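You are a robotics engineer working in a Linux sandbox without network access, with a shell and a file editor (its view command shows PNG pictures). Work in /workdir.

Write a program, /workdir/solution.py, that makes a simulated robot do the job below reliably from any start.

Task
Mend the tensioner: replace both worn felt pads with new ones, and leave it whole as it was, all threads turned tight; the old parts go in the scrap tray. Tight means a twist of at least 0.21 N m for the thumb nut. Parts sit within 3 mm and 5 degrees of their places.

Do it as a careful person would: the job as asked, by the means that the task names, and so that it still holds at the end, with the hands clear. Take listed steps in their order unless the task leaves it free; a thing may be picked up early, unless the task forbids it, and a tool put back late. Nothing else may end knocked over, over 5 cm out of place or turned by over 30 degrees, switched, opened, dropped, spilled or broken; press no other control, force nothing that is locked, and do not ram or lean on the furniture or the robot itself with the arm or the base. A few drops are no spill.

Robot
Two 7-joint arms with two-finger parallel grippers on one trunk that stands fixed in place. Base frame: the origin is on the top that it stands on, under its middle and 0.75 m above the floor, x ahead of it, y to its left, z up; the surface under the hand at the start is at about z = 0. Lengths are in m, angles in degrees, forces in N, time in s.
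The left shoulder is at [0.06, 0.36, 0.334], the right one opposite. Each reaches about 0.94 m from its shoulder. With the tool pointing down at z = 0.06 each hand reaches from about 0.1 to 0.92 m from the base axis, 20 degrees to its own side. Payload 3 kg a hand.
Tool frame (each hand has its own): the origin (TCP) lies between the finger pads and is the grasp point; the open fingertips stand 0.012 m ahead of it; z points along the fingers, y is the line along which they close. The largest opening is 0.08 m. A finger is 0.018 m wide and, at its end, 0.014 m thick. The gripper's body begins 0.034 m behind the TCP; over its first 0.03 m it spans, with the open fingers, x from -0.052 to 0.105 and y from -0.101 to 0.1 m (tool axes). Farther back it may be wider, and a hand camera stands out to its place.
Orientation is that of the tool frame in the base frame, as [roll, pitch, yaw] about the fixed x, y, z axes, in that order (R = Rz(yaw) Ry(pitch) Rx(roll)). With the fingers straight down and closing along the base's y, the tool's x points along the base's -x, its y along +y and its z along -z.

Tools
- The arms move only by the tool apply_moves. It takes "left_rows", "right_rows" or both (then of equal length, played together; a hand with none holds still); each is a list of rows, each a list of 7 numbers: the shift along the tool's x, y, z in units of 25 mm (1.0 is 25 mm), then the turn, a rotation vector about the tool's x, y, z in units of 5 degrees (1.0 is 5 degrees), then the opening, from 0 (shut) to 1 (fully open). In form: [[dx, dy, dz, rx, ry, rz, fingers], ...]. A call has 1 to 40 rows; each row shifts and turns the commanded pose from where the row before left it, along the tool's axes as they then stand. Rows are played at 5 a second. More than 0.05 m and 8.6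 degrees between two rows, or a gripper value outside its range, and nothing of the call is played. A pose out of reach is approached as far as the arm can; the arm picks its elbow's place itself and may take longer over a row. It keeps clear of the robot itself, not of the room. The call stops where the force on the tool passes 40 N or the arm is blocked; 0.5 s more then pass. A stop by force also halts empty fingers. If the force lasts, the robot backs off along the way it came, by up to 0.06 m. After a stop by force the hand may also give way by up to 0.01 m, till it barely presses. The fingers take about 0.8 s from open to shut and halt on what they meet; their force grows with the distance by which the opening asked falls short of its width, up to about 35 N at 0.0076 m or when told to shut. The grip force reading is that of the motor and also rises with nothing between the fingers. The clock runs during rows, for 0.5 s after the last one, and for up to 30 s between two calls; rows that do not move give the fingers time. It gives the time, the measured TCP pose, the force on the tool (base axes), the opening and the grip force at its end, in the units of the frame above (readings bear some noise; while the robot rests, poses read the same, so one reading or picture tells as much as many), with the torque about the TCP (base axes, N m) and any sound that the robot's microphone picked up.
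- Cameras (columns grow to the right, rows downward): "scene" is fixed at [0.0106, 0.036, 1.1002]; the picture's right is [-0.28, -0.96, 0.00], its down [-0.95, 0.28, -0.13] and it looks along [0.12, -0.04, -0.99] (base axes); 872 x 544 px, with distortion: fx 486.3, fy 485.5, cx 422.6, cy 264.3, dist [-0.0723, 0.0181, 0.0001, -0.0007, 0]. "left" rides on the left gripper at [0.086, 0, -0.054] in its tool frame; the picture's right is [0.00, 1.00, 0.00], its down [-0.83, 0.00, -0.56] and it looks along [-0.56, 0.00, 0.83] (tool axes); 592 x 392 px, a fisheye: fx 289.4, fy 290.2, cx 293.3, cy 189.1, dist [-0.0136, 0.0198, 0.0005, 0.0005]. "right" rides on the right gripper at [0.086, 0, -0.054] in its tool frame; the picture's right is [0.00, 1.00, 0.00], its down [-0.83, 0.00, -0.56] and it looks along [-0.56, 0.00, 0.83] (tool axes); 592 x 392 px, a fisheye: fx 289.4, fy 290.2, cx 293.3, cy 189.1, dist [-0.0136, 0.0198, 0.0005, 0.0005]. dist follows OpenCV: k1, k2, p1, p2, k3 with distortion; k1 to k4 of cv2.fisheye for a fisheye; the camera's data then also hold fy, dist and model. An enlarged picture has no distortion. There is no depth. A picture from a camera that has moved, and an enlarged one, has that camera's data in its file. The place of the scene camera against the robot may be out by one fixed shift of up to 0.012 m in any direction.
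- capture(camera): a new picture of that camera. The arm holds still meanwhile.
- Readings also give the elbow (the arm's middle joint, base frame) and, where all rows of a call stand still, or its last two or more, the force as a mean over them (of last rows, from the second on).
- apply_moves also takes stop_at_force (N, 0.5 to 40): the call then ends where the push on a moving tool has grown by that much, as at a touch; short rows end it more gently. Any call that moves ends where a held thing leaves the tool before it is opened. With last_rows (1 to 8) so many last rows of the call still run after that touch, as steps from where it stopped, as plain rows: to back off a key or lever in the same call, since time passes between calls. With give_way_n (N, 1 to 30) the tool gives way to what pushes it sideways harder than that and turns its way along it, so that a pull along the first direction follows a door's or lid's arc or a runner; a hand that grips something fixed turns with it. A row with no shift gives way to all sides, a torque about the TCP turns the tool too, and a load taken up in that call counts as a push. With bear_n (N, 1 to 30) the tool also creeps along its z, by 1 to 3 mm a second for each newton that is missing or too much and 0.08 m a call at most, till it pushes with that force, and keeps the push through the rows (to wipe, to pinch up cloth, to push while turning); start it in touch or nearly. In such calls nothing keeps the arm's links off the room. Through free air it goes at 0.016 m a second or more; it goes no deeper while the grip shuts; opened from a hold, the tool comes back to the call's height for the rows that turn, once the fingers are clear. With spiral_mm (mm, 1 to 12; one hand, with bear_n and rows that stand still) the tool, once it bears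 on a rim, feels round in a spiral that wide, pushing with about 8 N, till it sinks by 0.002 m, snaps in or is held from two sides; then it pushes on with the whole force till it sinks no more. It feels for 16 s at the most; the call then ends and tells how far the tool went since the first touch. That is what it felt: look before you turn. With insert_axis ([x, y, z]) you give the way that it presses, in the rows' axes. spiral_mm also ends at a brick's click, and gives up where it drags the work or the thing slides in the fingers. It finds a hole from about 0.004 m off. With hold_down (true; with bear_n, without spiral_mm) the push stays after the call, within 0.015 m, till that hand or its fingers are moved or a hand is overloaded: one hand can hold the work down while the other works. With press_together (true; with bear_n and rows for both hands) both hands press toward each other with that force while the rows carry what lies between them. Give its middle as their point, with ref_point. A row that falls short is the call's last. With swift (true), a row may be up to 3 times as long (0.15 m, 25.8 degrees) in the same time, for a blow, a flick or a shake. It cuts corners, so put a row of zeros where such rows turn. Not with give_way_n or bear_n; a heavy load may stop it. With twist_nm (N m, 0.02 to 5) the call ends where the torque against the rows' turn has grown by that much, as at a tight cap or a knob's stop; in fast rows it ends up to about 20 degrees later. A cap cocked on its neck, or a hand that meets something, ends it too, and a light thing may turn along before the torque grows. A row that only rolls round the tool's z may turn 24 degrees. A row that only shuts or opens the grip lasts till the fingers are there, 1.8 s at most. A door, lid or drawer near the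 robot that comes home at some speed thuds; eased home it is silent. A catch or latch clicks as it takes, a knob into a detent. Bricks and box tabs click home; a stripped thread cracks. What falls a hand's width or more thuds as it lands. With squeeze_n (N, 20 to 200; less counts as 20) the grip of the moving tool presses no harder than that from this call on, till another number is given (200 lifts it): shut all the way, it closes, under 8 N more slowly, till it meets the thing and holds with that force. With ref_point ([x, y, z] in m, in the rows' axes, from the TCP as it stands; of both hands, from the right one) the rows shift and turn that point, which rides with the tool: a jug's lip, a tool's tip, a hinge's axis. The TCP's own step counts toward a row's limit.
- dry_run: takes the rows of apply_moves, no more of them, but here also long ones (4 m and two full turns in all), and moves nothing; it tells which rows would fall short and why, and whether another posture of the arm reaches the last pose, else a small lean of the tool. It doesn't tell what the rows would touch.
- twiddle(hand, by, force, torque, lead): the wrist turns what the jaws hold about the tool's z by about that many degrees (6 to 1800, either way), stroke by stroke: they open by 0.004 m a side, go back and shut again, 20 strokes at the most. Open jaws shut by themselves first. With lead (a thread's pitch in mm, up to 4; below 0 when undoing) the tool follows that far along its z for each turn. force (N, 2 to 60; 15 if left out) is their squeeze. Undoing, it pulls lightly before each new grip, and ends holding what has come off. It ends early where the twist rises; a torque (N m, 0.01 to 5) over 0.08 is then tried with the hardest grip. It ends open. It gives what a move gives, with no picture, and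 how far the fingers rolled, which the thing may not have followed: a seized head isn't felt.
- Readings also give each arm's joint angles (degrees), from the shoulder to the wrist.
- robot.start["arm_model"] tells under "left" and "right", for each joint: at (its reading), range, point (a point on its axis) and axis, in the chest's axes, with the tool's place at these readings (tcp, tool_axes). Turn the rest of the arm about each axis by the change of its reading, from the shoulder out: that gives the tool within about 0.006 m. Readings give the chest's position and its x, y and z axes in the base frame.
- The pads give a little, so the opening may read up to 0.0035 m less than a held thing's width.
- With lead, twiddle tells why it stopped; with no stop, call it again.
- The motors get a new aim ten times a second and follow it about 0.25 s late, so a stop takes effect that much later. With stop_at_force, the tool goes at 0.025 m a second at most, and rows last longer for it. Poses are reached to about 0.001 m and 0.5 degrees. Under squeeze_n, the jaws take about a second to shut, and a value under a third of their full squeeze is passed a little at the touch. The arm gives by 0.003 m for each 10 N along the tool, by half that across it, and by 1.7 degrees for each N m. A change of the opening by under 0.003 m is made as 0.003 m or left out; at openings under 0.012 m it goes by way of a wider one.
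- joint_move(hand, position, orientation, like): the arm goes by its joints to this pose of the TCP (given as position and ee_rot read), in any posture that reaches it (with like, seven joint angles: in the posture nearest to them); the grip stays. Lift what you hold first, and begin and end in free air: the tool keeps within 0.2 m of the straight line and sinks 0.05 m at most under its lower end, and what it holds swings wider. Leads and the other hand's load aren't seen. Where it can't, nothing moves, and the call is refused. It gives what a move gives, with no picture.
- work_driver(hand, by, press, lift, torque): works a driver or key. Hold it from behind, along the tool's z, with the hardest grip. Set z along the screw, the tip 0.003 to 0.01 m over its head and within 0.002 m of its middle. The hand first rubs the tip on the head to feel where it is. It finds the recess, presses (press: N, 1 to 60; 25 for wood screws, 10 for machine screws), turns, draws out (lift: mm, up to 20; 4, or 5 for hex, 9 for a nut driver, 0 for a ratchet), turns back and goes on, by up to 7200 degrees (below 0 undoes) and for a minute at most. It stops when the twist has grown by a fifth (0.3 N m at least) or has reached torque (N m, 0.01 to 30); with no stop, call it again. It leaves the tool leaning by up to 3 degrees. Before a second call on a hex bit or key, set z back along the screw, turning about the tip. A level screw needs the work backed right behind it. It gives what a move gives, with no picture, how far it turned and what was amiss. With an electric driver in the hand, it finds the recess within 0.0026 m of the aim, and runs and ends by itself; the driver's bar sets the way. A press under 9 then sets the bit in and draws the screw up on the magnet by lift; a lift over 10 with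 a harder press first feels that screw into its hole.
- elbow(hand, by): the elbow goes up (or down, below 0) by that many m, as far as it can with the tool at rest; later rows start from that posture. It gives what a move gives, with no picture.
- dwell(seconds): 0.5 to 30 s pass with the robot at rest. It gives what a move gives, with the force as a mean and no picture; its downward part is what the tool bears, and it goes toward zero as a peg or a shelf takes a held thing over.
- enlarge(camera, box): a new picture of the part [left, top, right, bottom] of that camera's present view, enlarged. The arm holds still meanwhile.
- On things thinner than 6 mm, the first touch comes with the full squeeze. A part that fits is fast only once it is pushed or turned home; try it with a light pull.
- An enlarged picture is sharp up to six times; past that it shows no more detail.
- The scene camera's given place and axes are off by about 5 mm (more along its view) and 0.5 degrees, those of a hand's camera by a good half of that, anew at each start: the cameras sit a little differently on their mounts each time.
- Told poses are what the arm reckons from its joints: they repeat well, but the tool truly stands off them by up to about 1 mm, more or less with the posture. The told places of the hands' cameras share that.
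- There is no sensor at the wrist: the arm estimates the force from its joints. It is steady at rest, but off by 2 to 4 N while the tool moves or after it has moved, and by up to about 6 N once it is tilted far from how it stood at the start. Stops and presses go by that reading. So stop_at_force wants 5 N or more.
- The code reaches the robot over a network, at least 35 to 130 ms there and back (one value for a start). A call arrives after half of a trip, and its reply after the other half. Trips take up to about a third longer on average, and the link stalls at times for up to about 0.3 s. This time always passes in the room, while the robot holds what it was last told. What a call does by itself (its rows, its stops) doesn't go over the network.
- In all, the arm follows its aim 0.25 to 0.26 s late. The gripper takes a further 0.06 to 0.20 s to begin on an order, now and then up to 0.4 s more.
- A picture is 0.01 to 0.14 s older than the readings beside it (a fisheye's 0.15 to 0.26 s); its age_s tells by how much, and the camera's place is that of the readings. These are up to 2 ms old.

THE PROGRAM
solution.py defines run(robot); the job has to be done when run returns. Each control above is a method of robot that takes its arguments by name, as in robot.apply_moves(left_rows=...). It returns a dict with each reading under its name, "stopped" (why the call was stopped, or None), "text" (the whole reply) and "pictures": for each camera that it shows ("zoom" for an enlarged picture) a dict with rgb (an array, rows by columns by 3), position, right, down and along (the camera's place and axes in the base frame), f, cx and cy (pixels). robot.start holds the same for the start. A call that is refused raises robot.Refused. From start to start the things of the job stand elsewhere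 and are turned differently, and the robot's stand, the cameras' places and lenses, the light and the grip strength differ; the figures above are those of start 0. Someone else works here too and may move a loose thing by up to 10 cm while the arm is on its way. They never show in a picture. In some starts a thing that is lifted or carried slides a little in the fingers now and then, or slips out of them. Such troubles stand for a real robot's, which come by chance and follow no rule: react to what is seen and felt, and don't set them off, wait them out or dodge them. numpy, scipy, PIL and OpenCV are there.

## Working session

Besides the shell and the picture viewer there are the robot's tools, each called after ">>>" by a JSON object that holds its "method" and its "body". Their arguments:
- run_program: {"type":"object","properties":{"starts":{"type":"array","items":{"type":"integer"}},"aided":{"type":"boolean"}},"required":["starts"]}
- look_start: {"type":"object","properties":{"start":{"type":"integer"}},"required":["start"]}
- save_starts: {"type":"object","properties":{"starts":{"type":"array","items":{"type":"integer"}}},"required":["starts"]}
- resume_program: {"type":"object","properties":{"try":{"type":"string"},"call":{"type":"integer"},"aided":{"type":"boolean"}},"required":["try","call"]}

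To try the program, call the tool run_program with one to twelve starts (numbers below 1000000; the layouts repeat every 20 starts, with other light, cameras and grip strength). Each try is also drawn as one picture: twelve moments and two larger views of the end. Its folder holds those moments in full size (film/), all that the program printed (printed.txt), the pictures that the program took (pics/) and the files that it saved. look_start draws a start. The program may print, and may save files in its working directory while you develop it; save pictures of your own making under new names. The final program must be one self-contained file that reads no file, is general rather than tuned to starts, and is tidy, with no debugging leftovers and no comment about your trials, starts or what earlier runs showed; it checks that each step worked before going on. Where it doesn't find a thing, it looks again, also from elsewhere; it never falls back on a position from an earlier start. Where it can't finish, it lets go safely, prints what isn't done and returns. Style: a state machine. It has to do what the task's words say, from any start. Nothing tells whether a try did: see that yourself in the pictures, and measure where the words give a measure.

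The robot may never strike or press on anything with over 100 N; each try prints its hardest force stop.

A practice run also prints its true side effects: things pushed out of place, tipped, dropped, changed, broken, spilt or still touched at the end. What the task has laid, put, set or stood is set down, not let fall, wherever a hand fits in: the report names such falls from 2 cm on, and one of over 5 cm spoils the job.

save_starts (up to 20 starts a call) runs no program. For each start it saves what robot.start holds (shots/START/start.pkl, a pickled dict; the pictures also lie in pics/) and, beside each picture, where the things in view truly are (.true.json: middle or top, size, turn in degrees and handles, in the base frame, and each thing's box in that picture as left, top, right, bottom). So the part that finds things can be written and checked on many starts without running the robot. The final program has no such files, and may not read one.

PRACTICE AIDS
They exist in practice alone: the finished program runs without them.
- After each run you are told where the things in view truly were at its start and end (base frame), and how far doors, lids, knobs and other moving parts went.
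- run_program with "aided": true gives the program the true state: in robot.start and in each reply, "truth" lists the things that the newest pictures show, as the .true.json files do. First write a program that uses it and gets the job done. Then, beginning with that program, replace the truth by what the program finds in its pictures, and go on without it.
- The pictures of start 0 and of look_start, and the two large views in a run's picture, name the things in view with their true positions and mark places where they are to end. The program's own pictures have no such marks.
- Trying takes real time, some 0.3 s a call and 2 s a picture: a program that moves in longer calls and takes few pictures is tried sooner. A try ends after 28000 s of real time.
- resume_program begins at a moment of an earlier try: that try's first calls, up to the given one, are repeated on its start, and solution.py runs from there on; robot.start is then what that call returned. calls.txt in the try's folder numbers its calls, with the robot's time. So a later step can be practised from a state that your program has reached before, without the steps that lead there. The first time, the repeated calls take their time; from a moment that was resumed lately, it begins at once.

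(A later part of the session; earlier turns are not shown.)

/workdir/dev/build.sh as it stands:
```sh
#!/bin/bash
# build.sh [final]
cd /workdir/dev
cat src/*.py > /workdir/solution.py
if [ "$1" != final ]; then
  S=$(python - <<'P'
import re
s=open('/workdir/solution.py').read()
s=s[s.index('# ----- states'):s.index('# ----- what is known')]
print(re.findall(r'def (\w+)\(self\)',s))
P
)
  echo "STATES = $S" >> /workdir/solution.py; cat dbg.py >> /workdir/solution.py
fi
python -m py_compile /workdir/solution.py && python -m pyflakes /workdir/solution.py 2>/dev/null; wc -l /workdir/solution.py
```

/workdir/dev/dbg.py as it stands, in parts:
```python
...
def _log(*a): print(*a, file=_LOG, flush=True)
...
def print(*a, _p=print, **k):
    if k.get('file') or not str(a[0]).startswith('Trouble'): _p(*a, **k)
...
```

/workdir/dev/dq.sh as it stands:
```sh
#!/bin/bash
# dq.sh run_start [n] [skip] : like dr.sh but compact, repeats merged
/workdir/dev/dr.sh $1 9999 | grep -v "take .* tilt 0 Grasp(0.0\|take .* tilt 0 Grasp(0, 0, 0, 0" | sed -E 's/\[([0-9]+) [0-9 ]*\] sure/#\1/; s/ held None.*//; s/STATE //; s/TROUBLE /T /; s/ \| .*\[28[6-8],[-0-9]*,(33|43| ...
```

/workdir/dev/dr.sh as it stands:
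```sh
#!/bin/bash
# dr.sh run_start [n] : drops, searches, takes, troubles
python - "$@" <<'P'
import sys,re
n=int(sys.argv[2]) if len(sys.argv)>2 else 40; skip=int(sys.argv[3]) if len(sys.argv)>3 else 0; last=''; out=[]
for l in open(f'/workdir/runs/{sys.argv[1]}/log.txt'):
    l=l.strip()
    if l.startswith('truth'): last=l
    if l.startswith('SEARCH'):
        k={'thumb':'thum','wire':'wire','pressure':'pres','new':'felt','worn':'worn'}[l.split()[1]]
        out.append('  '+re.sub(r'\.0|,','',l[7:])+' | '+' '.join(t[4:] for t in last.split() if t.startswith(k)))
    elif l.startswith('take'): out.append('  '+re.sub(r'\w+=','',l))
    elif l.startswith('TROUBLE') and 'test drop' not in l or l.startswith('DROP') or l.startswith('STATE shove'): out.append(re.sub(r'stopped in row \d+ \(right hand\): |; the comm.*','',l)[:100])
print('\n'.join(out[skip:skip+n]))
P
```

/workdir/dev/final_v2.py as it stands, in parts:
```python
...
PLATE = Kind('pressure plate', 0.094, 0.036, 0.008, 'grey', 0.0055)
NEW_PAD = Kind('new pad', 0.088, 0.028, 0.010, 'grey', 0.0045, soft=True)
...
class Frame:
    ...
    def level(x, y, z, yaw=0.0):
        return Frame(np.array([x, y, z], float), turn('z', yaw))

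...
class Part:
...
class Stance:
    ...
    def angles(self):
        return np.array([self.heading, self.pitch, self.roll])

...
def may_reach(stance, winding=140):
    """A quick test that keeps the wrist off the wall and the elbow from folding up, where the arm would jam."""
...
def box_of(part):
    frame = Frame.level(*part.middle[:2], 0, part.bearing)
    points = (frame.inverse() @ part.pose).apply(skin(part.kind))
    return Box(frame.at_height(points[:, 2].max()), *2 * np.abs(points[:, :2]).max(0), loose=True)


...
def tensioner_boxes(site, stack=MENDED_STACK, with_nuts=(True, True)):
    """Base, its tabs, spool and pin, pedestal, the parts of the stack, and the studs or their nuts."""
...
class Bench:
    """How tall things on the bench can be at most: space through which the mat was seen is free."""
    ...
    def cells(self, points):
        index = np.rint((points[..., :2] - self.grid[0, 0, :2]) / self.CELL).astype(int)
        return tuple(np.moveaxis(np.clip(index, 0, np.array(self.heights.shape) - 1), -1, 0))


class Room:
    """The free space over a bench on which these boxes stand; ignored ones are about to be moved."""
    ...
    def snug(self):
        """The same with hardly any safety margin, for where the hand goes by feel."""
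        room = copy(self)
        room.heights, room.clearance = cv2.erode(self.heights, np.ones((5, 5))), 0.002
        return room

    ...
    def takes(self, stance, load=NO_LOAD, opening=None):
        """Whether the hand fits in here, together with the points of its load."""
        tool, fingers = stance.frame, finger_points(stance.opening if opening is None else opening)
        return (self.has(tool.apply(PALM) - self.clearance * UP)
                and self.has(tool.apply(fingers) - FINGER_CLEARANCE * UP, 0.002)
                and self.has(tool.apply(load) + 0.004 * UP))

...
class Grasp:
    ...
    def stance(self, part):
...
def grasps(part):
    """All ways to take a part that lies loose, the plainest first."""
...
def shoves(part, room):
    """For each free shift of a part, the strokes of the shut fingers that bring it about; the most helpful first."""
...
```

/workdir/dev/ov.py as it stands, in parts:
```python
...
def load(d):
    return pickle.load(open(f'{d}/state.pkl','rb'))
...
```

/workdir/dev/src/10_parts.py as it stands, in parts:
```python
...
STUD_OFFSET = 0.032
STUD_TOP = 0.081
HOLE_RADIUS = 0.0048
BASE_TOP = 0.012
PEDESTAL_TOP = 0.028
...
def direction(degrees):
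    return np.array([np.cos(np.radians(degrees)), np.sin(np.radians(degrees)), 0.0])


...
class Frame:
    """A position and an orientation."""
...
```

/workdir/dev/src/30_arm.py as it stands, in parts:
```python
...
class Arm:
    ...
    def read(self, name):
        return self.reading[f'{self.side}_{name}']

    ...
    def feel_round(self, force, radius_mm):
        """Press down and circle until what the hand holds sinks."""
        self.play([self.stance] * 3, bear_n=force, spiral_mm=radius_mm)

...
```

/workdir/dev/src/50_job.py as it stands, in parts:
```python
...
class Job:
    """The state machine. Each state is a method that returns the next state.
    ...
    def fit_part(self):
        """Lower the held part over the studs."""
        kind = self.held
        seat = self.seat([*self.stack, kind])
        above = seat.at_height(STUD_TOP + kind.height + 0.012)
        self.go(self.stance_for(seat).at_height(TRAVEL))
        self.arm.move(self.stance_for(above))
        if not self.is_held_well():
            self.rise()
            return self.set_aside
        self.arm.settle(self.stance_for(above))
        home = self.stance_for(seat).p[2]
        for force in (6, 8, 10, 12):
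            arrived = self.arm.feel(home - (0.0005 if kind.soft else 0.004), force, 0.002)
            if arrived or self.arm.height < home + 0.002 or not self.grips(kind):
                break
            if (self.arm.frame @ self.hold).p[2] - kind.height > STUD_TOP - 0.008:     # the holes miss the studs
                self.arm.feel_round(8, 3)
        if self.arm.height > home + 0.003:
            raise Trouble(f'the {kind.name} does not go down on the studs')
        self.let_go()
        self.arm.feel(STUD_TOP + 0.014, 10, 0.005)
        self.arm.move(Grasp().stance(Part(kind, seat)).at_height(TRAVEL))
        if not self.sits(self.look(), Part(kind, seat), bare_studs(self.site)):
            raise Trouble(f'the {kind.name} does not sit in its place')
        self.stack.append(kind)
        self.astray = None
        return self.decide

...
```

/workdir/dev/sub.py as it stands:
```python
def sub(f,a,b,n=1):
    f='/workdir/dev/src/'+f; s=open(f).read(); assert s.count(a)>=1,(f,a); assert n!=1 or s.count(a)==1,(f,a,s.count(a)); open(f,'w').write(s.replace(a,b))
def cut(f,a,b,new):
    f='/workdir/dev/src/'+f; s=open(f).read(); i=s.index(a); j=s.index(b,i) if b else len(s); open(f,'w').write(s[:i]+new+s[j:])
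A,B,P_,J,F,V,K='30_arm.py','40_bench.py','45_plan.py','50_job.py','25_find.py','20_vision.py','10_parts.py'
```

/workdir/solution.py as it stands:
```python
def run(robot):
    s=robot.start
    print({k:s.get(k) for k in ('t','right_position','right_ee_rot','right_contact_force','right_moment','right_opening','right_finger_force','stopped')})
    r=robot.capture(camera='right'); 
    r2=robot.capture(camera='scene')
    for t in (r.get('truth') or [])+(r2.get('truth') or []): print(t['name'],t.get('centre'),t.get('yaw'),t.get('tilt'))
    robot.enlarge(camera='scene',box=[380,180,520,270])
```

>>> {"method": "resume_program", "body": {"try": "067_start1033", "call": 382, "aided": true}}

```text
start 1033: the program ran to its end; ended at 583 s after 3 calls; force stops 0; side effects: wt guard is still touched; picture: runs/068_start1033/film.png
truly, at the start (base frame, m): felt pad middle [0.232, 0.227, 0.005], turned -18.0 degrees; felt pad middle [0.175, -0.013, 0.005], turned 21.0 degrees; pressure plate middle [0.287, 0.08, 0.052], turned -90.0 degrees; wire guard middle [0.287, 0.08, 0.06], turned -90.0 degrees; thumb nut middle [0.287, 0.112, 0.072], turned -90.0 degrees; thumb nut middle [0.287, 0.048, 0.072], turned -90.0 degrees; worn felt pad middle [0.287, 0.08, 0.033], turned -90.0 degrees; worn felt pad middle [0.287, 0.08, 0.043], turned -90.0 degrees; scrap tray top [0.307, -0.21, 0.004], turned -90.0 degrees; leaflet middle [0.56, 0.108, 0.133], turned -71.0 degrees; scrap tray middle [0.307, -0.21, 0.014], turned -90.0 degrees; stock carton middle [0.647, -0.44, 0.05], turned -87.0 degrees
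truly, at the end (base frame, m): felt pad middle [0.287, 0.08, 0.033], turned -90.0 degrees; felt pad middle [0.288, 0.079, 0.043], turned 90.0 degrees; pressure plate middle [0.288, 0.079, 0.052], turned -90.0 degrees; wire guard middle [0.288, 0.079, 0.068], turned -90.0 degrees; thumb nut middle [0.179, 0.119, 0.008], turned 75.0 degrees; thumb nut middle [0.329, -0.077, 0.008], turned 165.0 degrees; worn felt pad middle [0.308, -0.187, 0.019], turned 180.0 degrees; worn felt pad middle [0.317, -0.189, 0.009], turned 0.0 degrees; scrap tray top [0.307, -0.21, 0.004], turned -90.0 degrees; leaflet middle [0.56, 0.108, 0.133], turned -71.0 degrees; scrap tray middle [0.307, -0.21, 0.014], turned -90.0 degrees
{'t': 582.4, 'right_position': [0.2874, 0.0798, 0.0776], 'right_ee_rot': [180.0, 0.1, -89.8], 'right_contact_force': [-1.3, 0.8, 0.5], 'right_moment': [-0.14, -0.14, 0.09], 'right_opening': 0.043, 'right_finger_force': 36.1, 'stopped': "stopped in row 4 (right hand): the force on the tool changed by as much as was asked; the commanded pose now lies on the row's line, as far along as the tool got"}
felt pad [0.287, 0.08, 0.033] -90.0 0
felt pad [0.288, 0.079, 0.043] 90.0 0
pressure plate [0.288, 0.079, 0.052] -90.0 0
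wire guard [0.288, 0.079, 0.068] -90.0 0
thumb nut [0.179, 0.119, 0.008] 75.0 0
thumb nut [0.329, -0.077, 0.008] 165.0 0
worn felt pad [0.308, -0.187, 0.019] 180.0 0
worn felt pad [0.317, -0.189, 0.009] 0.0 0
scrap tray None -90.0 None
leaflet [0.56, 0.108, 0.133] -71.0 0
scrap tray [0.307, -0.21, 0.014] -90.0 0
felt pad [0.287, 0.08, 0.033] -90.0 0
felt pad [0.288, 0.079, 0.043] 90.0 0
pressure plate [0.288, 0.079, 0.052] -90.0 0
wire guard [0.288, 0.079, 0.068] -90.0 0
thumb nut [0.179, 0.119, 0.008] 75.0 0
thumb nut [0.329, -0.077, 0.008] 165.0 0
worn felt pad [0.308, -0.187, 0.019] 180.0 0
worn felt pad [0.317, -0.189, 0.009] 0.0 0
scrap tray None -90.0 None
leaflet [0.56, 0.108, 0.133] -71.0 0
scrap tray [0.307, -0.21, 0.014] -90.0 0
```

```bash
cd /workdir; cp dev/final_v2.py solution.py; python - <<'P'
import json
for n in (345,374,392,420,435,462,478,504,521,550,565,592,602):
    j=json.load(open(f'runs/067_start1033/pics/{n}_right.json')); print(n,[round(v*1000,1) for v in j['position']],[round(v,3) for v in j['along']])
P
```

```text
345 [287.7, -7.2, 160.4] [0.002, 0.564, -0.825]
374 [288.5, -5.2, 159.8] [-0.002, 0.556, -0.831]
392 [287.7, -6.8, 174.2] [0.002, 0.556, -0.831]
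420 [287.8, -6.4, 160.3] [0.003, 0.563, -0.826]
435 [288.4, -6.9, 174.6] [-0.001, 0.558, -0.83]
462 [288.5, -7.0, 160.8] [0.0, 0.56, -0.828]
478 [287.7, -6.7, 174.2] [0.003, 0.555, -0.832]
504 [287.7, -7.1, 160.7] [-0.001, 0.563, -0.826]
521 [287.7, -7.5, 173.9] [-0.002, 0.559, -0.829]
550 [288.1, -6.3, 161.1] [0.004, 0.56, -0.828]
565 [288.1, -5.4, 174.7] [0.003, 0.553, -0.833]
592 [288.2, -6.8, 161.2] [0.002, 0.56, -0.828]
602 [288.2, -6.7, 173.9] [0.0, 0.561, -0.828]
```

```bash
cd /workdir; cat > solution.py <<'P'
def run(robot):
    def show(s): print({k:s.get(k) for k in ('t','right_position','right_ee_rot','right_contact_force','right_opening','stopped')}, [l for l in s['text'].split('\n') if not l.startswith(('left','right','chest','t:','stop'))])
    show(robot.start)
    show(robot.apply_moves(right_rows=[[0,0,0,0,0,0,0]]*3,bear_n=8,spiral_mm=3))
    r=robot.capture(camera='right')
    for t in (r.get('truth') or [])[:4]: print(t['name'],t.get('centre'),t.get('yaw'),t.get('tilt'))
P
```

```text
(no output)
```

>>> {"method": "resume_program", "body": {"try": "067_start1033", "call": 382, "aided": true}}

```text
start 1033: the program ran to its end; ended at 587 s after 2 calls; force stops 0; side effects: wt guard is still touched; picture: runs/069_start1033/film.png
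truly, at the start (base frame, m): felt pad middle [0.232, 0.227, 0.005], turned -18.0 degrees; felt pad middle [0.175, -0.013, 0.005], turned 21.0 degrees; pressure plate middle [0.287, 0.08, 0.052], turned -90.0 degrees; wire guard middle [0.287, 0.08, 0.06], turned -90.0 degrees; thumb nut middle [0.287, 0.112, 0.072], turned -90.0 degrees; thumb nut middle [0.287, 0.048, 0.072], turned -90.0 degrees; worn felt pad middle [0.287, 0.08, 0.033], turned -90.0 degrees; worn felt pad middle [0.287, 0.08, 0.043], turned -90.0 degrees; scrap tray top [0.307, -0.21, 0.004], turned -90.0 degrees; leaflet middle [0.56, 0.108, 0.133], turned -71.0 degrees; scrap tray middle [0.307, -0.21, 0.014], turned -90.0 degrees; stock carton middle [0.647, -0.44, 0.05], turned -87.0 degrees
truly, at the end (base frame, m): felt pad middle [0.287, 0.08, 0.033], turned -90.0 degrees; felt pad middle [0.288, 0.079, 0.043], turned 90.0 degrees; pressure plate middle [0.288, 0.079, 0.052], turned -90.0 degrees; wire guard middle [0.288, 0.079, 0.06], turned -90.0 degrees; thumb nut middle [0.179, 0.119, 0.008], turned 75.0 degrees; thumb nut middle [0.329, -0.077, 0.008], turned 165.0 degrees; worn felt pad middle [0.308, -0.187, 0.019], turned 180.0 degrees; worn felt pad middle [0.317, -0.189, 0.009], turned 0.0 degrees; scrap tray top [0.307, -0.21, 0.004], turned -90.0 degrees; leaflet middle [0.56, 0.108, 0.133], turned -71.0 degrees; scrap tray middle [0.307, -0.21, 0.014], turned -90.0 degrees
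{'t': 582.4, 'right_position': [0.2874, 0.0798, 0.0776], 'right_ee_rot': [180.0, 0.1, -89.8], 'right_contact_force': [-1.3, 0.8, 0.5], 'right_opening': 0.043, 'stopped': "stopped in row 4 (right hand): the force on the tool changed by as much as was asked; the commanded pose now lies on the row's line, as far along as the tool got"} []
{'t': 587.0, 'right_position': [0.2875, 0.0804, 0.069], 'right_ee_rot': [-179.9, 0.0, -89.8], 'right_contact_force': [-0.9, 0.1, 2.0], 'right_opening': 0.043, 'stopped': 'stopped in row 3 (right hand): it sank and bears again, or is held from two sides; the commanded pose is now the measured one'} ['the right tool went since the first touch: [-0.0001, 0.0005, -0.0083]']
felt pad [0.287, 0.08, 0.033] -90.0 0
felt pad [0.288, 0.079, 0.043] 90.0 0
pressure plate [0.288, 0.079, 0.052] -90.0 0
wire guard [0.288, 0.079, 0.06] -90.0 0
```

```bash
cd /workdir; cp dev/final_v2.py solution.py; for f in $(grep -l "does not go down" runs/0[3-6]*/log.txt); do echo $f; grep -B1 "^TROUBLE.*does not go down" $f | cut -c1-130; done
```

```text
runs/045_start615/log.txt
   223 t447.1 {'right_rows': 3, 'bear_n': 8} [290.9, 71.4, 50.2] [179.1, 0.1, -90.1] F [3.8, 0.2, 5.5] Mz -0.16 op 0.0262 0.0 J [-
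TROUBLE fit_part 223 the new pad does not go down on the studs
--
   286 t547.5 {'right_rows': 3, 'bear_n': 8} [287.6, 79.2, 50.1] [179.7, -1.3, -89.8] F [-0.1, 0.2, 0.0] Mz -0.09 op 0.0265 2.0 J 
TROUBLE fit_part 286 the new pad does not go down on the studs
--
   330 t639.6 {'right_rows': 3, 'bear_n': 8} [286.5, 76.1, 49.0] [-179.4, 0.0, -88.9] F [-1.1, -0.6, 9.8] Mz -0.2 op 0.0255 4.1 J 
TROUBLE fit_part 330 the new pad does not go down on the studs
--
   375 t732.1 {'right_rows': 3, 'bear_n': 8} [286.4, 76.6, 49.0] [-179.0, 0.4, -90.5] F [2.1, 1.1, 6.4] Mz 0.08 op 0.0258 4.6 J [-
TROUBLE fit_part 375 the new pad does not go down on the studs
runs/055_start621/log.txt
   341 t542.5 {'right_rows': 11, 'stop_at_force': 12} [287.0, -18.1, 77.7] [-179.8, 0.2, -90.0] F [1.5, -0.1, -1.5] Mz 0.02 op 0.0
TROUBLE fit_part 341 the pressure plate does not go down on the studs
runs/063_start756/log.txt
   1007 t1463.3 {'right_rows': 5, 'stop_at_force': 12} [288.2, -19.4, 74.2] [179.9, -0.4, -89.7] F [0.1, 1.4, 2.2] Mz -0.24 op 0.0
TROUBLE fit_part 1007 the wire guard does not go down on the studs
runs/065_start810/log.txt
   398 t633.1 {'right_rows': 4, 'stop_at_force': 12} [287.3, -19.7, 73.7] [180.0, -0.6, -90.1] F [1.9, -1.7, -0.4] Mz -0.06 op 0.0
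TROUBLE fit_part 398 the wire guard does not go down on the studs
```

```bash
cd /workdir/dev/src; python - <<'P'
exec(open('../sub.py').read())
sub(J,"""            if (self.arm.frame @ self.hold).p[2] - kind.height > STUD_TOP - 0.008:     # the holes miss the studs
                self.arm.feel_round(8, 3)
""","""            bottom = (self.arm.frame @ self.hold).p[2] - kind.height
            if bottom > (STUD_TOP - 0.008 if kind.soft else STUD_SHOULDER - 0.002):    # the holes catch on the studs
                self.arm.feel_round(8, 3)
""")
sub(K,"STUD_TOP = 0.081\n","STUD_TOP = 0.081\nSTUD_SHOULDER = 0.064   # where the thread ends\n")
P
cd /workdir; dev/build.sh; cat >> solution.py <<'P'
_measure = Job.measure
def measure(self):
    r = _measure(self); a = np.random.default_rng(int(abs(self.robot.start['right_position'][0]) * 1e4)).uniform(0, 360)
    self.site = Frame(self.site.p + 0.0008 * direction(a), self.site.R); _log('BIAS', a)
    return r
measure.__name__ = 'measure'
Job.measure = measure
P
```

```text
2211 /workdir/solution.py
```

>>> {"method": "run_program", "body": {"starts": [1033,812,813,814,815,816,817,818], "aided": true}}

```text
start 1033: the program ran to its end; ended at 1181 s after 777 calls; force stops 0; side effects: none; picture: runs/070_start1033/film.png
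truly, at the start (base frame, m): felt pad middle [0.232, 0.227, 0.005], turned -18.0 degrees; felt pad middle [0.175, -0.013, 0.005], turned 21.0 degrees; pressure plate middle [0.287, 0.08, 0.052], turned -90.0 degrees; wire guard middle [0.287, 0.08, 0.06], turned -90.0 degrees; thumb nut middle [0.287, 0.112, 0.072], turned -90.0 degrees; thumb nut middle [0.287, 0.048, 0.072], turned -90.0 degrees; worn felt pad middle [0.287, 0.08, 0.033], turned -90.0 degrees; worn felt pad middle [0.287, 0.08, 0.043], turned -90.0 degrees; scrap tray top [0.307, -0.21, 0.004], turned -90.0 degrees; leaflet middle [0.56, 0.108, 0.133], turned -71.0 degrees; scrap tray middle [0.307, -0.21, 0.014], turned -90.0 degrees; stock carton middle [0.647, -0.44, 0.05], turned -87.0 degrees
truly, at the end (base frame, m): felt pad middle [0.287, 0.081, 0.033], turned 90.0 degrees; felt pad middle [0.287, 0.081, 0.043], turned 90.0 degrees; pressure plate middle [0.288, 0.081, 0.052], turned -90.0 degrees; wire guard middle [0.288, 0.08, 0.06], turned -90.0 degrees; thumb nut middle [0.287, 0.048, 0.072], turned -98.0 degrees; thumb nut middle [0.287, 0.112, 0.072], turned -114.0 degrees; worn felt pad middle [0.308, -0.236, 0.009], turned -180.0 degrees; worn felt pad middle [0.318, -0.187, 0.009], turned 0.0 degrees; scrap tray top [0.307, -0.21, 0.004], turned -90.0 degrees; scrap tray middle [0.307, -0.21, 0.014], turned -90.0 degrees
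A thumb nut is tight, at 0.56 N m.
A thumb nut is tight, at 0.44 N m.
The tensioner is mended.

start 812: the program ran to its end; ended at 907 s after 595 calls; force stops 0; side effects: none; picture: runs/070_start812/film.png
truly, at the start (base frame, m): felt pad middle [0.22, 0.254, 0.005], turned -135.0 degrees; felt pad middle [0.134, 0.112, 0.005], turned 145.0 degrees; pressure plate middle [0.287, 0.08, 0.052], turned -90.0 degrees; wire guard middle [0.287, 0.08, 0.06], turned -90.0 degrees; thumb nut middle [0.287, 0.112, 0.072], turned -90.0 degrees; thumb nut middle [0.287, 0.048, 0.072], turned -90.0 degrees; worn felt pad middle [0.287, 0.08, 0.033], turned -90.0 degrees; worn felt pad middle [0.287, 0.08, 0.043], turned -90.0 degrees; scrap tray top [0.307, -0.21, 0.004], turned -90.0 degrees; leaflet middle [0.579, 0.1, 0.133], turned -87.0 degrees; scrap tray middle [0.307, -0.21, 0.014], turned -90.0 degrees; stock carton middle [0.647, -0.44, 0.05], turned -87.0 degrees
truly, at the end (base frame, m): felt pad middle [0.288, 0.081, 0.033], turned -90.0 degrees; felt pad middle [0.288, 0.081, 0.043], turned 90.0 degrees; wire guard middle [0.288, 0.081, 0.06], turned -90.0 degrees; thumb nut middle [0.287, 0.048, 0.072], turned -110.0 degrees; thumb nut middle [0.287, 0.112, 0.072], turned -103.0 degrees; worn felt pad middle [0.307, -0.237, 0.009], turned -180.0 degrees; worn felt pad middle [0.32, -0.187, 0.009], turned 0.0 degrees; scrap tray top [0.307, -0.21, 0.004], turned -90.0 degrees; scrap tray middle [0.307, -0.21, 0.014], turned -90.0 degrees
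A thumb nut is tight, at 0.54 N m.
A thumb nut is tight, at 0.41 N m.
The tensioner is mended.

start 813: the program ran to its end; ended at 875 s after 547 calls; force stops 0; side effects: none; picture: runs/070_start813/film.png
truly, at the start (base frame, m): felt pad middle [0.232, 0.227, 0.005], turned -18.0 degrees; felt pad middle [0.175, -0.013, 0.005], turned 21.0 degrees; pressure plate middle [0.287, 0.08, 0.052], turned -90.0 degrees; wire guard middle [0.287, 0.08, 0.06], turned -90.0 degrees; thumb nut middle [0.287, 0.112, 0.072], turned -90.0 degrees; thumb nut middle [0.287, 0.048, 0.072], turned -90.0 degrees; worn felt pad middle [0.287, 0.08, 0.033], turned -90.0 degrees; worn felt pad middle [0.287, 0.08, 0.043], turned -90.0 degrees; scrap tray top [0.307, -0.21, 0.004], turned -90.0 degrees; leaflet middle [0.56, 0.108, 0.133], turned -71.0 degrees
truly, at the end (base frame, m): felt pad middle [0.287, 0.08, 0.033], turned -90.0 degrees; felt pad middle [0.287, 0.079, 0.043], turned 90.0 degrees; pressure plate middle [0.287, 0.081, 0.052], turned -90.0 degrees; wire guard middle [0.288, 0.081, 0.06], turned -90.0 degrees; thumb nut middle [0.287, 0.048, 0.072], turned -112.0 degrees; thumb nut middle [0.287, 0.112, 0.072], turned -113.0 degrees; worn felt pad middle [0.304, -0.232, 0.009], turned 0.0 degrees; worn felt pad middle [0.318, -0.187, 0.009], turned 0.0 degrees; scrap tray top [0.307, -0.21, 0.004], turned -90.0 degrees; scrap tray middle [0.307, -0.21, 0.014], turned -90.0 degrees
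A thumb nut is tight, at 0.45 N m.
A thumb nut is tight, at 0.37 N m.
The tensioner is mended.

start 814: the program ran to its end; ended at 836 s after 517 calls; force stops 1, the hardest at 40 N; side effects: none; picture: runs/070_start814/film.png
truly, at the start (base frame, m): felt pad middle [0.193, 0.261, 0.005], turned 90.0 degrees; felt pad middle [0.392, 0.299, 0.005], turned 153.0 degrees; wire guard middle [0.287, 0.08, 0.06], turned -90.0 degrees; thumb nut middle [0.287, 0.112, 0.072], turned -90.0 degrees; thumb nut middle [0.287, 0.048, 0.072], turned -90.0 degrees; worn felt pad middle [0.287, 0.08, 0.033], turned -90.0 degrees; scrap tray top [0.307, -0.21, 0.004], turned -90.0 degrees; leaflet middle [0.616, 0.079, 0.133], turned -93.0 degrees; stock carton middle [0.647, -0.44, 0.05], turned -87.0 degrees; scrap tray middle [0.307, -0.21, 0.014], turned -90.0 degrees
truly, at the end (base frame, m): felt pad middle [0.287, 0.08, 0.033], turned 90.0 degrees; felt pad middle [0.287, 0.08, 0.043], turned 90.0 degrees; wire guard middle [0.288, 0.08, 0.06], turned -90.0 degrees; thumb nut middle [0.287, 0.048, 0.072], turned -111.0 degrees; thumb nut middle [0.287, 0.112, 0.072], turned -112.0 degrees; worn felt pad middle [0.305, -0.232, 0.009], turned 1.0 degrees; worn felt pad middle [0.32, -0.186, 0.009], turned 0.0 degrees; scrap tray top [0.307, -0.21, 0.004], turned -90.0 degrees; scrap tray middle [0.307, -0.21, 0.014], turned -90.0 degrees
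A thumb nut is tight, at 0.46 N m.
A thumb nut is tight, at 0.46 N m.
The tensioner is mended.

start 815: the program ran to its end; ended at 897 s after 542 calls; force stops 0; side effects: none; picture: runs/070_start815/film.png
truly, at the start (base frame, m): felt pad middle [0.263, 0.26, 0.005], turned 122.0 degrees; felt pad middle [0.18, 0.035, 0.005], turned -72.0 degrees; pressure plate middle [0.287, 0.08, 0.052], turned -90.0 degrees; wire guard middle [0.287, 0.08, 0.06], turned -90.0 degrees; thumb nut middle [0.287, 0.112, 0.072], turned -90.0 degrees; thumb nut middle [0.287, 0.048, 0.072], turned -90.0 degrees; worn felt pad middle [0.287, 0.08, 0.033], turned -90.0 degrees; worn felt pad middle [0.287, 0.08, 0.043], turned -90.0 degrees; scrap tray top [0.307, -0.21, 0.004], turned -90.0 degrees; leaflet middle [0.541, 0.138, 0.133], turned -85.0 degrees; scrap tray middle [0.307, -0.21, 0.014], turned -90.0 degrees
truly, at the end (base frame, m): felt pad middle [0.287, 0.08, 0.033], turned 90.0 degrees; pressure plate middle [0.287, 0.08, 0.052], turned -90.0 degrees; wire guard middle [0.287, 0.08, 0.06], turned -90.0 degrees; thumb nut middle [0.287, 0.048, 0.072], turned -116.0 degrees; thumb nut middle [0.287, 0.112, 0.072], turned -117.0 degrees; worn felt pad middle [0.305, -0.233, 0.009], turned 1.0 degrees; worn felt pad middle [0.317, -0.188, 0.009], turned 0.0 degrees; scrap tray top [0.307, -0.21, 0.004], turned -90.0 degrees; scrap tray middle [0.307, -0.21, 0.014], turned -90.0 degrees
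A thumb nut is tight, at 0.52 N m.
A thumb nut is tight, at 0.49 N m.
The tensioner is mended.

start 816: the program ran to its end; ended at 791 s after 476 calls; force stops 0; side effects: none; picture: runs/070_start816/film.png
truly, at the start (base frame, m): felt pad middle [0.198, 0.196, 0.005], turned 173.0 degrees; felt pad middle [0.33, 0.22, 0.005], turned -30.0 degrees; wire guard middle [0.287, -0.02, 0.06], turned -90.0 degrees; thumb nut middle [0.287, 0.012, 0.072], turned -90.0 degrees; thumb nut middle [0.287, -0.052, 0.072], turned -90.0 degrees; worn felt pad middle [0.287, -0.02, 0.033], turned -90.0 degrees; worn felt pad middle [0.287, -0.02, 0.043], turned -90.0 degrees; scrap tray top [0.307, -0.31, 0.004], turned -90.0 degrees; leaflet middle [0.574, -0.11, 0.133], turned -92.0 degrees; scrap tray middle [0.307, -0.31, 0.014], turned -90.0 degrees; stock carton middle [0.647, -0.54, 0.05], turned -87.0 degrees
truly, at the end (base frame, m): felt pad middle [0.287, -0.021, 0.033], turned 90.0 degrees; felt pad middle [0.287, -0.02, 0.043], turned -90.0 degrees; wire guard middle [0.287, -0.02, 0.06], turned -90.0 degrees; thumb nut middle [0.287, -0.052, 0.072], turned -106.0 degrees; thumb nut middle [0.287, 0.012, 0.072], turned -112.0 degrees; worn felt pad middle [0.316, -0.336, 0.009], turned 179.0 degrees; worn felt pad middle [0.317, -0.286, 0.009], turned 180.0 degrees; scrap tray top [0.307, -0.31, 0.004], turned -90.0 degrees; leaflet middle [0.574, -0.11, 0.133], turned -92.0 degrees; scrap tray middle [0.307, -0.31, 0.014], turned -90.0 degrees
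A thumb nut is tight, at 0.48 N m.
A thumb nut is tight, at 0.43 N m.
The tensioner is mended.

start 817: the program ran to its end; ended at 1504 s after 3500 calls; force stops 0; side effects: none; picture: runs/070_start817/film.png
truly, at the start (base frame, m): felt pad middle [0.17, 0.25, 0.005], turned 20.0 degrees; felt pad middle [0.3, 0.326, 0.005], turned -28.0 degrees; pressure plate middle [0.287, 0.08, 0.052], turned -90.0 degrees; wire guard middle [0.287, 0.08, 0.06], turned -90.0 degrees; thumb nut middle [0.287, 0.112, 0.072], turned -90.0 degrees; thumb nut middle [0.287, 0.048, 0.072], turned -90.0 degrees; worn felt pad middle [0.287, 0.08, 0.033], turned -90.0 degrees; worn felt pad middle [0.287, 0.08, 0.043], turned -90.0 degrees; scrap tray top [0.307, -0.21, 0.004], turned -90.0 degrees; leaflet middle [0.556, 0.031, 0.133], turned -81.0 degrees; scrap tray middle [0.307, -0.21, 0.014], turned -90.0 degrees
truly, at the end (base frame, m): felt pad middle [0.287, 0.081, 0.033], turned 89.0 degrees; felt pad middle [0.287, 0.08, 0.043], turned -90.0 degrees; pressure plate middle [0.414, -0.024, 0.004], turned 177.0 degrees; wire guard middle [0.119, 0.134, 0.004], turned -90.0 degrees; thumb nut middle [0.21, -0.046, 0.008], turned 75.0 degrees; thumb nut middle [0.195, 0.089, 0.008], turned 75.0 degrees; worn felt pad middle [0.304, -0.232, 0.009], turned 1.0 degrees; worn felt pad middle [0.317, -0.188, 0.009], turned 0.0 degrees; scrap tray top [0.307, -0.21, 0.004], turned -90.0 degrees
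lution.py", line 2151, in hitch
    m = _hitch(self, path)
  File "solution.py", line 849, in hitch
    return self.robot.dry_run(**rows).get(f'{self.side} hand would fall short')
           ~~~~~~~~~~~~~~~~~~^^^^^^^^
  File "solution.py", line 2135, in call
    if s.n > 3500: raise RuntimeError('too many calls')
                   ^^^^^^^^^^^^^^^^^^^^^^^^^^^^^^^^^^^^
RuntimeError: too many calls

start 818: the program ran to its end; ended at 843 s after 520 calls; force stops 1, the hardest at 40 N; side effects: none; picture: runs/070_start818/film.png
truly, at the start (base frame, m): felt pad middle [0.143, -0.04, 0.005], turned -96.0 degrees; felt pad middle [0.233, 0.226, 0.005], turned -165.0 degrees; pressure plate middle [0.287, 0.03, 0.052], turned -90.0 degrees; wire guard middle [0.287, 0.03, 0.06], turned -90.0 degrees; thumb nut middle [0.287, 0.062, 0.072], turned -90.0 degrees; thumb nut middle [0.287, -0.002, 0.072], turned -90.0 degrees; worn felt pad middle [0.287, 0.03, 0.033], turned -90.0 degrees; worn felt pad middle [0.287, 0.03, 0.043], turned -90.0 degrees; scrap tray top [0.307, -0.26, 0.004], turned -90.0 degrees; leaflet middle [0.605, -0.018, 0.133], turned -96.0 degrees; stock carton middle [0.647, -0.49, 0.05], turned -87.0 degrees; scrap tray middle [0.307, -0.26, 0.014], turned -90.0 degrees
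truly, at the end (base frame, m): felt pad middle [0.288, 0.03, 0.033], turned -90.0 degrees; felt pad middle [0.287, 0.029, 0.043], turned -90.0 degrees; wire guard middle [0.288, 0.029, 0.06], turned -90.0 degrees; thumb nut middle [0.287, -0.002, 0.072], turned -111.0 degrees; thumb nut middle [0.287, 0.062, 0.072], turned -115.0 degrees; worn felt pad middle [0.316, -0.278, 0.009], turned 0.0 degrees; worn felt pad middle [0.319, -0.234, 0.009], turned 180.0 degrees; scrap tray top [0.307, -0.256, 0.004], turned -90.0 degrees; scrap tray middle [0.307, -0.256, 0.014], turned -90.0 degrees; leaflet middle [0.605, -0.018, 0.133], turned -96.0 degrees
A thumb nut is tight, at 0.46 N m.
A thumb nut is tight, at 0.35 N m.
The tensioner is mended.
```

```bash
cd /workdir; cp dev/final_v2.py solution.py; dev/dq.sh 070_start817 40; grep -c "dry " runs/070_start817/log.txt; grep -n "^STATE\|^TROUBLE" runs/070_start817/log.txt | cut -c1-140 | tail -32 | head -24
```

```text
  take new pad tilt 0 Grasp(-0.012, -15, 10, 0, 0, 0.016)
  pressure plate #340 0.74 [377 -22 4] tilt 1 bearing 177 | [378,-22,4]/177.0/0
shove call 356 t570
  pressure plate #366 0.71 [413 -24 5] tilt 177 bearing -2 | [414,-24,4]/177.0/0
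shove call 382 t614
T clear_the_way 382 the hand cannot get at the pressure plate
shove call 391 t633
  pressure plate #395 0.51 [539 -181 51] tilt 90 bearing 6 | [414,-24,4]/177.0/0
  take pressure plate tilt 47 Grasp(0.035, 15, -25, 0, 0.005, 0.016)
T fetch 417 the fingers met something over the pressure plate
  pressure plate #426 0.37 [558 -175 50] tilt 91 bearing -169 | [414,-24,4]/177.0/0
T search 442 the pressure plate is not near where it was
shove call 447 t712
  pressure plate #451 0.69 [415 -24 4] tilt 177 bearing 177 | [414,-24,4]/177.0/0
   x2
shove call 487 t759
T clear_the_way 487 the hand cannot get at the pressure plate
shove call 492 t772
   x2
  pressure plate #500 0.40 [-68 2 43] tilt 114 bearing 167 | [414,-24,4]/177.0/0
   x2
shove call 628 t833
   x2
  pressure plate #1560 0.29 [-54 11 53] tilt 49 bearing 63 | [414,-24,4]/177.0/0
  pressure plate #1578 0.39 [-132 -4 19] tilt 79 bearing 179 | [414,-24,4]/177.0/0
  pressure plate #2295 0.35 [10 -45 30] tilt 84 bearing 178 | [414,-24,4]/177.0/0
  pressure plate #2311 0.33 [-106 44 43] tilt 119 bearing 127 | [414,-24,4]/177.0/0
  take pressure plate tilt 2 Grasp(0, 0, 19, 0, 0.005, 0.016)
T fetch 2670 the fingers did not shut on the pressure plate
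  pressure plate #2680 0.32 [-230 78 21] tilt 33 bearing -9 | [414,-24,4]/177.0/0
   x2
T search 2716 the pressure plate is not near where it was
2953
607:STATE clear_the_way call 487 t759 held None ['new', 'new'] ['off', 'off'] [-1, -1] loose [('pressure plate', [414.0, -24.0]), ('wire gua
608:TROUBLE clear_the_way 487 the hand cannot get at the pressure plate
609:STATE recover call 487 t759 held None ['new', 'new'] ['off', 'off'] [-1, -1] loose [('wire guard', [119.0, 134.0]), ('thumb nut', [210.0
614:STATE decide call 492 t772 held None ['new', 'new'] ['off', 'off'] [-1, -1] loose [('wire guard', [119.0, 134.0]), ('thumb nut', [210.0,
615:STATE fetch call 492 t772 held None ['new', 'new'] ['off', 'off'] [-1, -1] loose [('wire guard', [119.0, 134.0]), ('thumb nut', [210.0, 
616:STATE shove call 492 t772 held None ['new', 'new'] ['off', 'off'] [-1, -1] loose [('wire guard', [119.0, 134.0]), ('thumb nut', [210.0, 
617:STATE decide call 492 t772 held None ['new', 'new'] ['off', 'off'] [-1, -1] loose [('wire guard', [119.0, 134.0]), ('thumb nut', [210.0,
618:STATE fetch call 492 t772 held None ['new', 'new'] ['off', 'off'] [-1, -1] loose [('wire guard', [119.0, 134.0]), ('thumb nut', [210.0, 
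619:STATE comb call 492 t772 held None ['new', 'new'] ['off', 'off'] [-1, -1] loose [('wire guard', [119.0, 134.0]), ('thumb nut', [210.0, -
627:STATE decide call 496 t779 held None ['new', 'new'] ['off', 'off'] [-1, -1] loose [('wire guard', [119.0, 134.0]), ('thumb nut', [210.0,
628:STATE fetch call 496 t779 held None ['new', 'new'] ['off', 'off'] [-1, -1] loose [('wire guard', [119.0, 134.0]), ('thumb nut', [210.0, 
629:STATE shove call 496 t779 held None ['new', 'new'] ['off', 'off'] [-1, -1] loose [('wire guard', [119.0, 134.0]), ('thumb nut', [210.0, 
673:STATE decide call 547 t833 held None ['new', 'new'] ['off', 'off'] [-1, -1] loose [('wire guard', [119.0, 134.0]), ('thumb nut', [210.0,
674:STATE fetch call 547 t833 held None ['new', 'new'] ['off', 'off'] [-1, -1] loose [('wire guard', [119.0, 134.0]), ('thumb nut', [210.0, 
756:STATE shove call 628 t833 held None ['new', 'new'] ['off', 'off'] [-1, -1] loose [('wire guard', [119.0, 134.0]), ('thumb nut', [210.0, 
802:STATE decide call 673 t833 held None ['new', 'new'] ['off', 'off'] [-1, -1] loose [('wire guard', [119.0, 134.0]), ('thumb nut', [210.0,
803:STATE fetch call 673 t833 held None ['new', 'new'] ['off', 'off'] [-1, -1] loose [('wire guard', [119.0, 134.0]), ('thumb nut', [210.0, 
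804:STATE shove call 673 t833 held None ['new', 'new'] ['off', 'off'] [-1, -1] loose [('wire guard', [119.0, 134.0]), ('thumb nut', [210.0, 
805:STATE decide call 673 t833 held None ['new', 'new'] ['off', 'off'] [-1, -1] loose [('wire guard', [119.0, 134.0]), ('thumb nut', [210.0,
806:STATE fetch call 673 t833 held None ['new', 'new'] ['off', 'off'] [-1, -1] loose [('wire guard', [119.0, 134.0]), ('thumb nut', [210.0, 
807:STATE comb call 673 t833 held None ['new', 'new'] ['off', 'off'] [-1, -1] loose [('wire guard', [119.0, 134.0]), ('thumb nut', [210.0, -
2785:STATE decide call 2664 t1224 held None ['new', 'new'] ['off', 'off'] [-1, -1] loose [('pressure plate', [-132.0, 0.0]), ('wire guard', 
2786:STATE fetch call 2664 t1224 held None ['new', 'new'] ['off', 'off'] [-1, -1] loose [('pressure plate', [-132.0, 0.0]), ('wire guard', [
2793:TROUBLE fetch 2670 the fingers did not shut on the pressure plate
```

```bash
cd /workdir; for s in 1033 812 813 814 815 816 818; do echo "== $s"; grep "^TROUBLE\|passed its limit\|bear_n" runs/070_start$s/log.txt | cut -c1-130; done
```

```text
== 1033
   267 t455.8 {'right_rows': 3, 'bear_n': 8} [288.5, 80.4, 76.4] [-180.0, -0.6, -90.7] F [0.2, -0.1, 0.0] Mz -0.02 op 0.0262 0.1 J
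TROUBLE fit_part 269 the new pad does not go down on the studs
   319 t537.4 {'right_rows': 3, 'bear_n': 8} [288.5, 79.3, 57.7] [-179.9, -0.7, -89.4] F [-1.5, -0.3, 8.1] Mz -0.04 op 0.0262 0.0 
TROUBLE fit_part 321 the new pad does not go down on the studs
TROUBLE fit_part 369 the new pad does not go down on the studs
   417 t660.5 {'right_rows': 3, 'bear_n': 8} [287.1, 80.8, 78.8] [179.9, -0.4, -90.2] F [-0.2, 0.7, 0.2] Mz 0.14 op 0.0248 6.5 J [
   507 t790.1 {'right_rows': 3, 'bear_n': 8} [288.0, 82.6, 61.5] [179.9, 0.0, -89.9] F [-10.9, -6.7, 9.4] Mz 0.0 op 0.0357 36.1 J 
   537 t827.7 {'right_rows': 3, 'bear_n': 8} [287.4, 81.1, 69.7] [-180.0, -0.3, -89.6] F [0.1, -1.3, 0.5] Mz -0.02 op 0.043 35.7 J
== 812
   280 t457.5 {'right_rows': 3, 'bear_n': 8} [286.9, 80.1, 51.4] [-180.0, 0.2, -90.4] F [1.4, -0.8, 0.9] Mz 0.16 op 0.0255 4.4 J [
   308 t493.1 {'right_rows': 3, 'bear_n': 8} [286.6, 80.7, 63.0] [179.8, -1.1, -89.8] F [1.4, 0.1, -1.1] Mz 0.12 op 0.0355 38.4 J 
TROUBLE fit_part 334 stopped in row 8 (right hand): the held thing left the tool; the commanded pose is now the measured one
TROUBLE fit_part 374 stopped in row 6 (right hand): the held thing left the tool; the commanded pose is now the measured one
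== 813
   223 t407.0 {'right_rows': 3, 'bear_n': 8} [287.3, 80.0, 39.7] [-179.7, 0.0, -90.3] F [-1.0, 0.2, 1.7] Mz 0.02 op 0.0256 4.9 J [
   257 t450.5 {'right_rows': 3, 'bear_n': 8} [287.3, 79.5, 50.0] [180.0, -0.5, -90.0] F [0.2, 0.8, 2.8] Mz 0.01 op 0.026 3.9 J [37
   341 t554.3 {'right_rows': 3, 'bear_n': 8} [287.0, 80.7, 61.6] [180.0, 0.0, -90.0] F [0.2, -0.2, -1.3] Mz -0.12 op 0.0357 33.0 J
== 814
   210 t382.9 {'right_rows': 1} [194.2, 261.8, 16.4] [-180.0, 0.3, -75.4] F [-0.5, -0.5, 1.1] Mz 0.08 op 0.0204 44.2 J [57, 46, 21
   288 t484.2 {'right_rows': 3, 'bear_n': 8} [288.2, 78.5, 77.8] [179.3, -0.6, -90.0] F [-0.3, -0.9, -0.4] Mz 0.2 op 0.0356 43.8 J
   291 t490.8 {'right_rows': 3, 'bear_n': 8} [287.1, 78.5, 61.6] [179.6, -0.5, -89.9] F [0.7, 0.6, -1.0] Mz 0.23 op 0.0356 44.1 J 
   320 t525.5 {'right_rows': 3, 'bear_n': 8} [287.5, 80.7, 69.2] [179.9, -0.2, -90.1] F [0.0, 0.3, 1.3] Mz 0.13 op 0.043 44.4 J [3
   347 t561.5 {'right_rows': 3, 'bear_n': 6} [287.0, 48.2, 89.0] [-179.9, 0.1, 19.9] F [-0.4, 0.9, 0.8] Mz 0.33 op 0.0286 43.6 J [
== 815
   388 t630.6 {'right_rows': 3, 'bear_n': 6} [287.5, 48.3, 89.0] [-179.9, 0.0, 20.0] F [-0.1, 1.5, 3.5] Mz 0.16 op 0.0285 45.4 J [
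== 816
   324 t541.6 {'right_rows': 3, 'bear_n': 6} [288.0, -51.3, 88.6] [-180.0, 0.0, 20.1] F [2.9, 0.6, 2.6] Mz 0.19 op 0.0284 40.8 J [
== 818
   209 t391.2 {'right_rows': 1} [141.0, -52.1, 14.1] [180.0, 0.1, -81.5] F [-0.8, 5.2, 0.4] Mz -0.01 op 0.0211 33.5 J [74, 18, -5,
```

```bash
cd /workdir; grep -o "pres\[[^ ]*" runs/070_start817/log.txt | uniq -c | head -20; awk '/shove call 356/,/TROUBLE clear_the_way 382/' runs/070_start817/log.txt | grep -v "truth\|  see" | grep "stop_at\|dry\|SEARCH" | cut -c1-170; cat > dev/t_sh4.py <<'P'
exec(open('/workdir/dev/t_sh2.py').read().rsplit("if __name__",1)[0])
S=load('/workdir/runs/070_start817'); b=Bench(); b.heights=S['heights']
site=Frame.level(.287,.08,.064,-90)
for x in (.378,.414):
  part=Part(PLATE,Frame.level(x,-.023,.008,177))
  room=Room(b,tensioner_boxes(site,[NEW_PAD]*2,(0,0)),[box_of(part)]); tight=room.snug()
  print(x,sum(1 for x in grasps(part) if may_reach(s:=x.stance(part)) and tight.takes(s) and tight.takes(s,opening=.036)))
  for options in shoves(part,tight):
    L=list(options); 
    G=[(s,e) for s,e in L if tight.takes(e) and tight.takes(s) and may_reach(s) and may_reach(e)]
    print('  ',((L[0][1].p-L[0][0].p)[:2]*1000).round(),len(L),len(G),G and (G[0][0].angles.round(),G[0][0].opening,(G[0][0].p*1000).round()))
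im=np.uint8(np.clip(room.heights/.28*255,0,255)); im=cv2.applyColorMap(im,cv2.COLORMAP_JET)
for p in ((.378,-.023),(.287,.08),(.381,.077),(.556,.031)): im[b.cells(np.array([*p,0.]))]=255
cv2.imwrite('/tmp/h.png',cv2.resize(im,None,fx=3,fy=3,interpolation=cv2.INTER_NEAREST))
for x in np.arange(.42,.56,.01): print('%.2f'%x,'%.3f %.3f'%(room.heights[b.cells(np.array([x,-.023,0]))],tight.heights[b.cells(np.array([x,-.023,0]))]),end='; ')
P
dev/build.sh > /dev/null; python dev/t_sh4.py; cp dev/final_v2.py solution.py
```

```text
     14 pres[287,80,52]/-90.0/0
      1 pres[287,80,110]/-90.0/0
     24 pres[360,-75,4]/180.0/0
      6 pres[378,-22,4]/177.0/0
     65 pres[414,-24,4]/177.0/0
STATE shove call 356 t570 held None ['new', 'new'] ['off', 'off'] [-1, -1] loose [('pressure plate', [377.0, -22.0]), ('wire guard', [119.0, 134.0]), ('thumb nut', [210.0
   359 t588.5 {'right_rows': 12, 'stop_at_force': 6.0} [310.6, -25.6, 14.6] [-179.8, 0.0, -93.0] F [0.7, 0.0, 3.4] Mz 0.04 op 0.0 26.4 J [26, 26, 19, 147, -44, 12, -1]  
   360 t591.4 {'right_rows': 11, 'stop_at_force': 20} [353.0, -27.4, 15.0] [-179.8, 0.0, -92.9] F [-3.2, 1.3, 1.4] Mz -0.08 op 0.0 27.1 J [20, 28, 21, 142, -41, 15, -8]  
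   361 t593.0 {'right_rows': 5, 'stop_at_force': 15} [353.3, -28.0, 39.3] [-179.8, 0.0, -93.0] F [-1.3, 0.7, 0.4] Mz -0.02 op 0.0 26.0 J [16, 24, 26, 144, -37, 17, -12]  
STATE search call 362 t595 held None ['new', 'new'] ['off', 'off'] [-1, -1] loose [('wire guard', [119.0, 134.0]), ('thumb nut', [210.0, -46.0]), ('thumb nut', [194.0, 90
  SEARCH pressure plate [366, 370, 374, 378, 382] sure 0.71 [413.0, -24.0, 5.0] tilt 177 bearing -2
STATE decide call 382 t614 held None ['new', 'new'] ['off', 'off'] [-1, -1] loose [('pressure plate', [413.0, -24.0]), ('wire guard', [119.0, 134.0]), ('thumb nut', [210.
STATE fetch call 382 t614 held None ['new', 'new'] ['off', 'off'] [-1, -1] loose [('pressure plate', [413.0, -24.0]), ('wire guard', [119.0, 134.0]), ('thumb nut', [210.0
STATE shove call 382 t614 held None ['new', 'new'] ['off', 'off'] [-1, -1] loose [('pressure plate', [413.0, -24.0]), ('wire guard', [119.0, 134.0]), ('thumb nut', [210.0
STATE clear_the_way call 382 t614 held None ['new', 'new'] ['off', 'off'] [-1, -1] loose [('pressure plate', [413.0, -24.0]), ('wire guard', [119.0, 134.0]), ('thumb nut'
0.378 0
   [ 26. -73.] 700 0 []
   [-17. -39.] 700 0 []
   [ -4. -78.] 700 0 []
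   [ -2. -43.] 700 0 []
   [-33. -70.] 700 0 []
   [ 13. -40.] 700 0 []
   [43. -2.] 660 12 (array([-93.,   0.,   0.]), 0.0, array([311., -27.,  14.]))
0.414 0
   [ -4. -78.] 700 0 []
   [-33. -70.] 700 0 []
   [-17. -39.] 700 0 []
   [ -2. -43.] 700 0 []
   [ 13. -40.] 700 0 []
   [-43.   2.] 660 0 []
0.42 0.000 0.000; 0.43 0.000 0.000; 0.44 0.000 0.000; 0.45 0.000 0.000; 0.46 0.000 0.000; 0.47 0.000 0.000; 0.48 0.140 0.000; 0.49 0.180 0.140; 0.50 0.180 0.140; 0.51 0.280 0.140; 0.52 0.280 0.140; 0.53 0.280 0.180; 0.54 0.280 0.280; 0.55 0.280 0.280; 0.56 0.280 0.280; 
```

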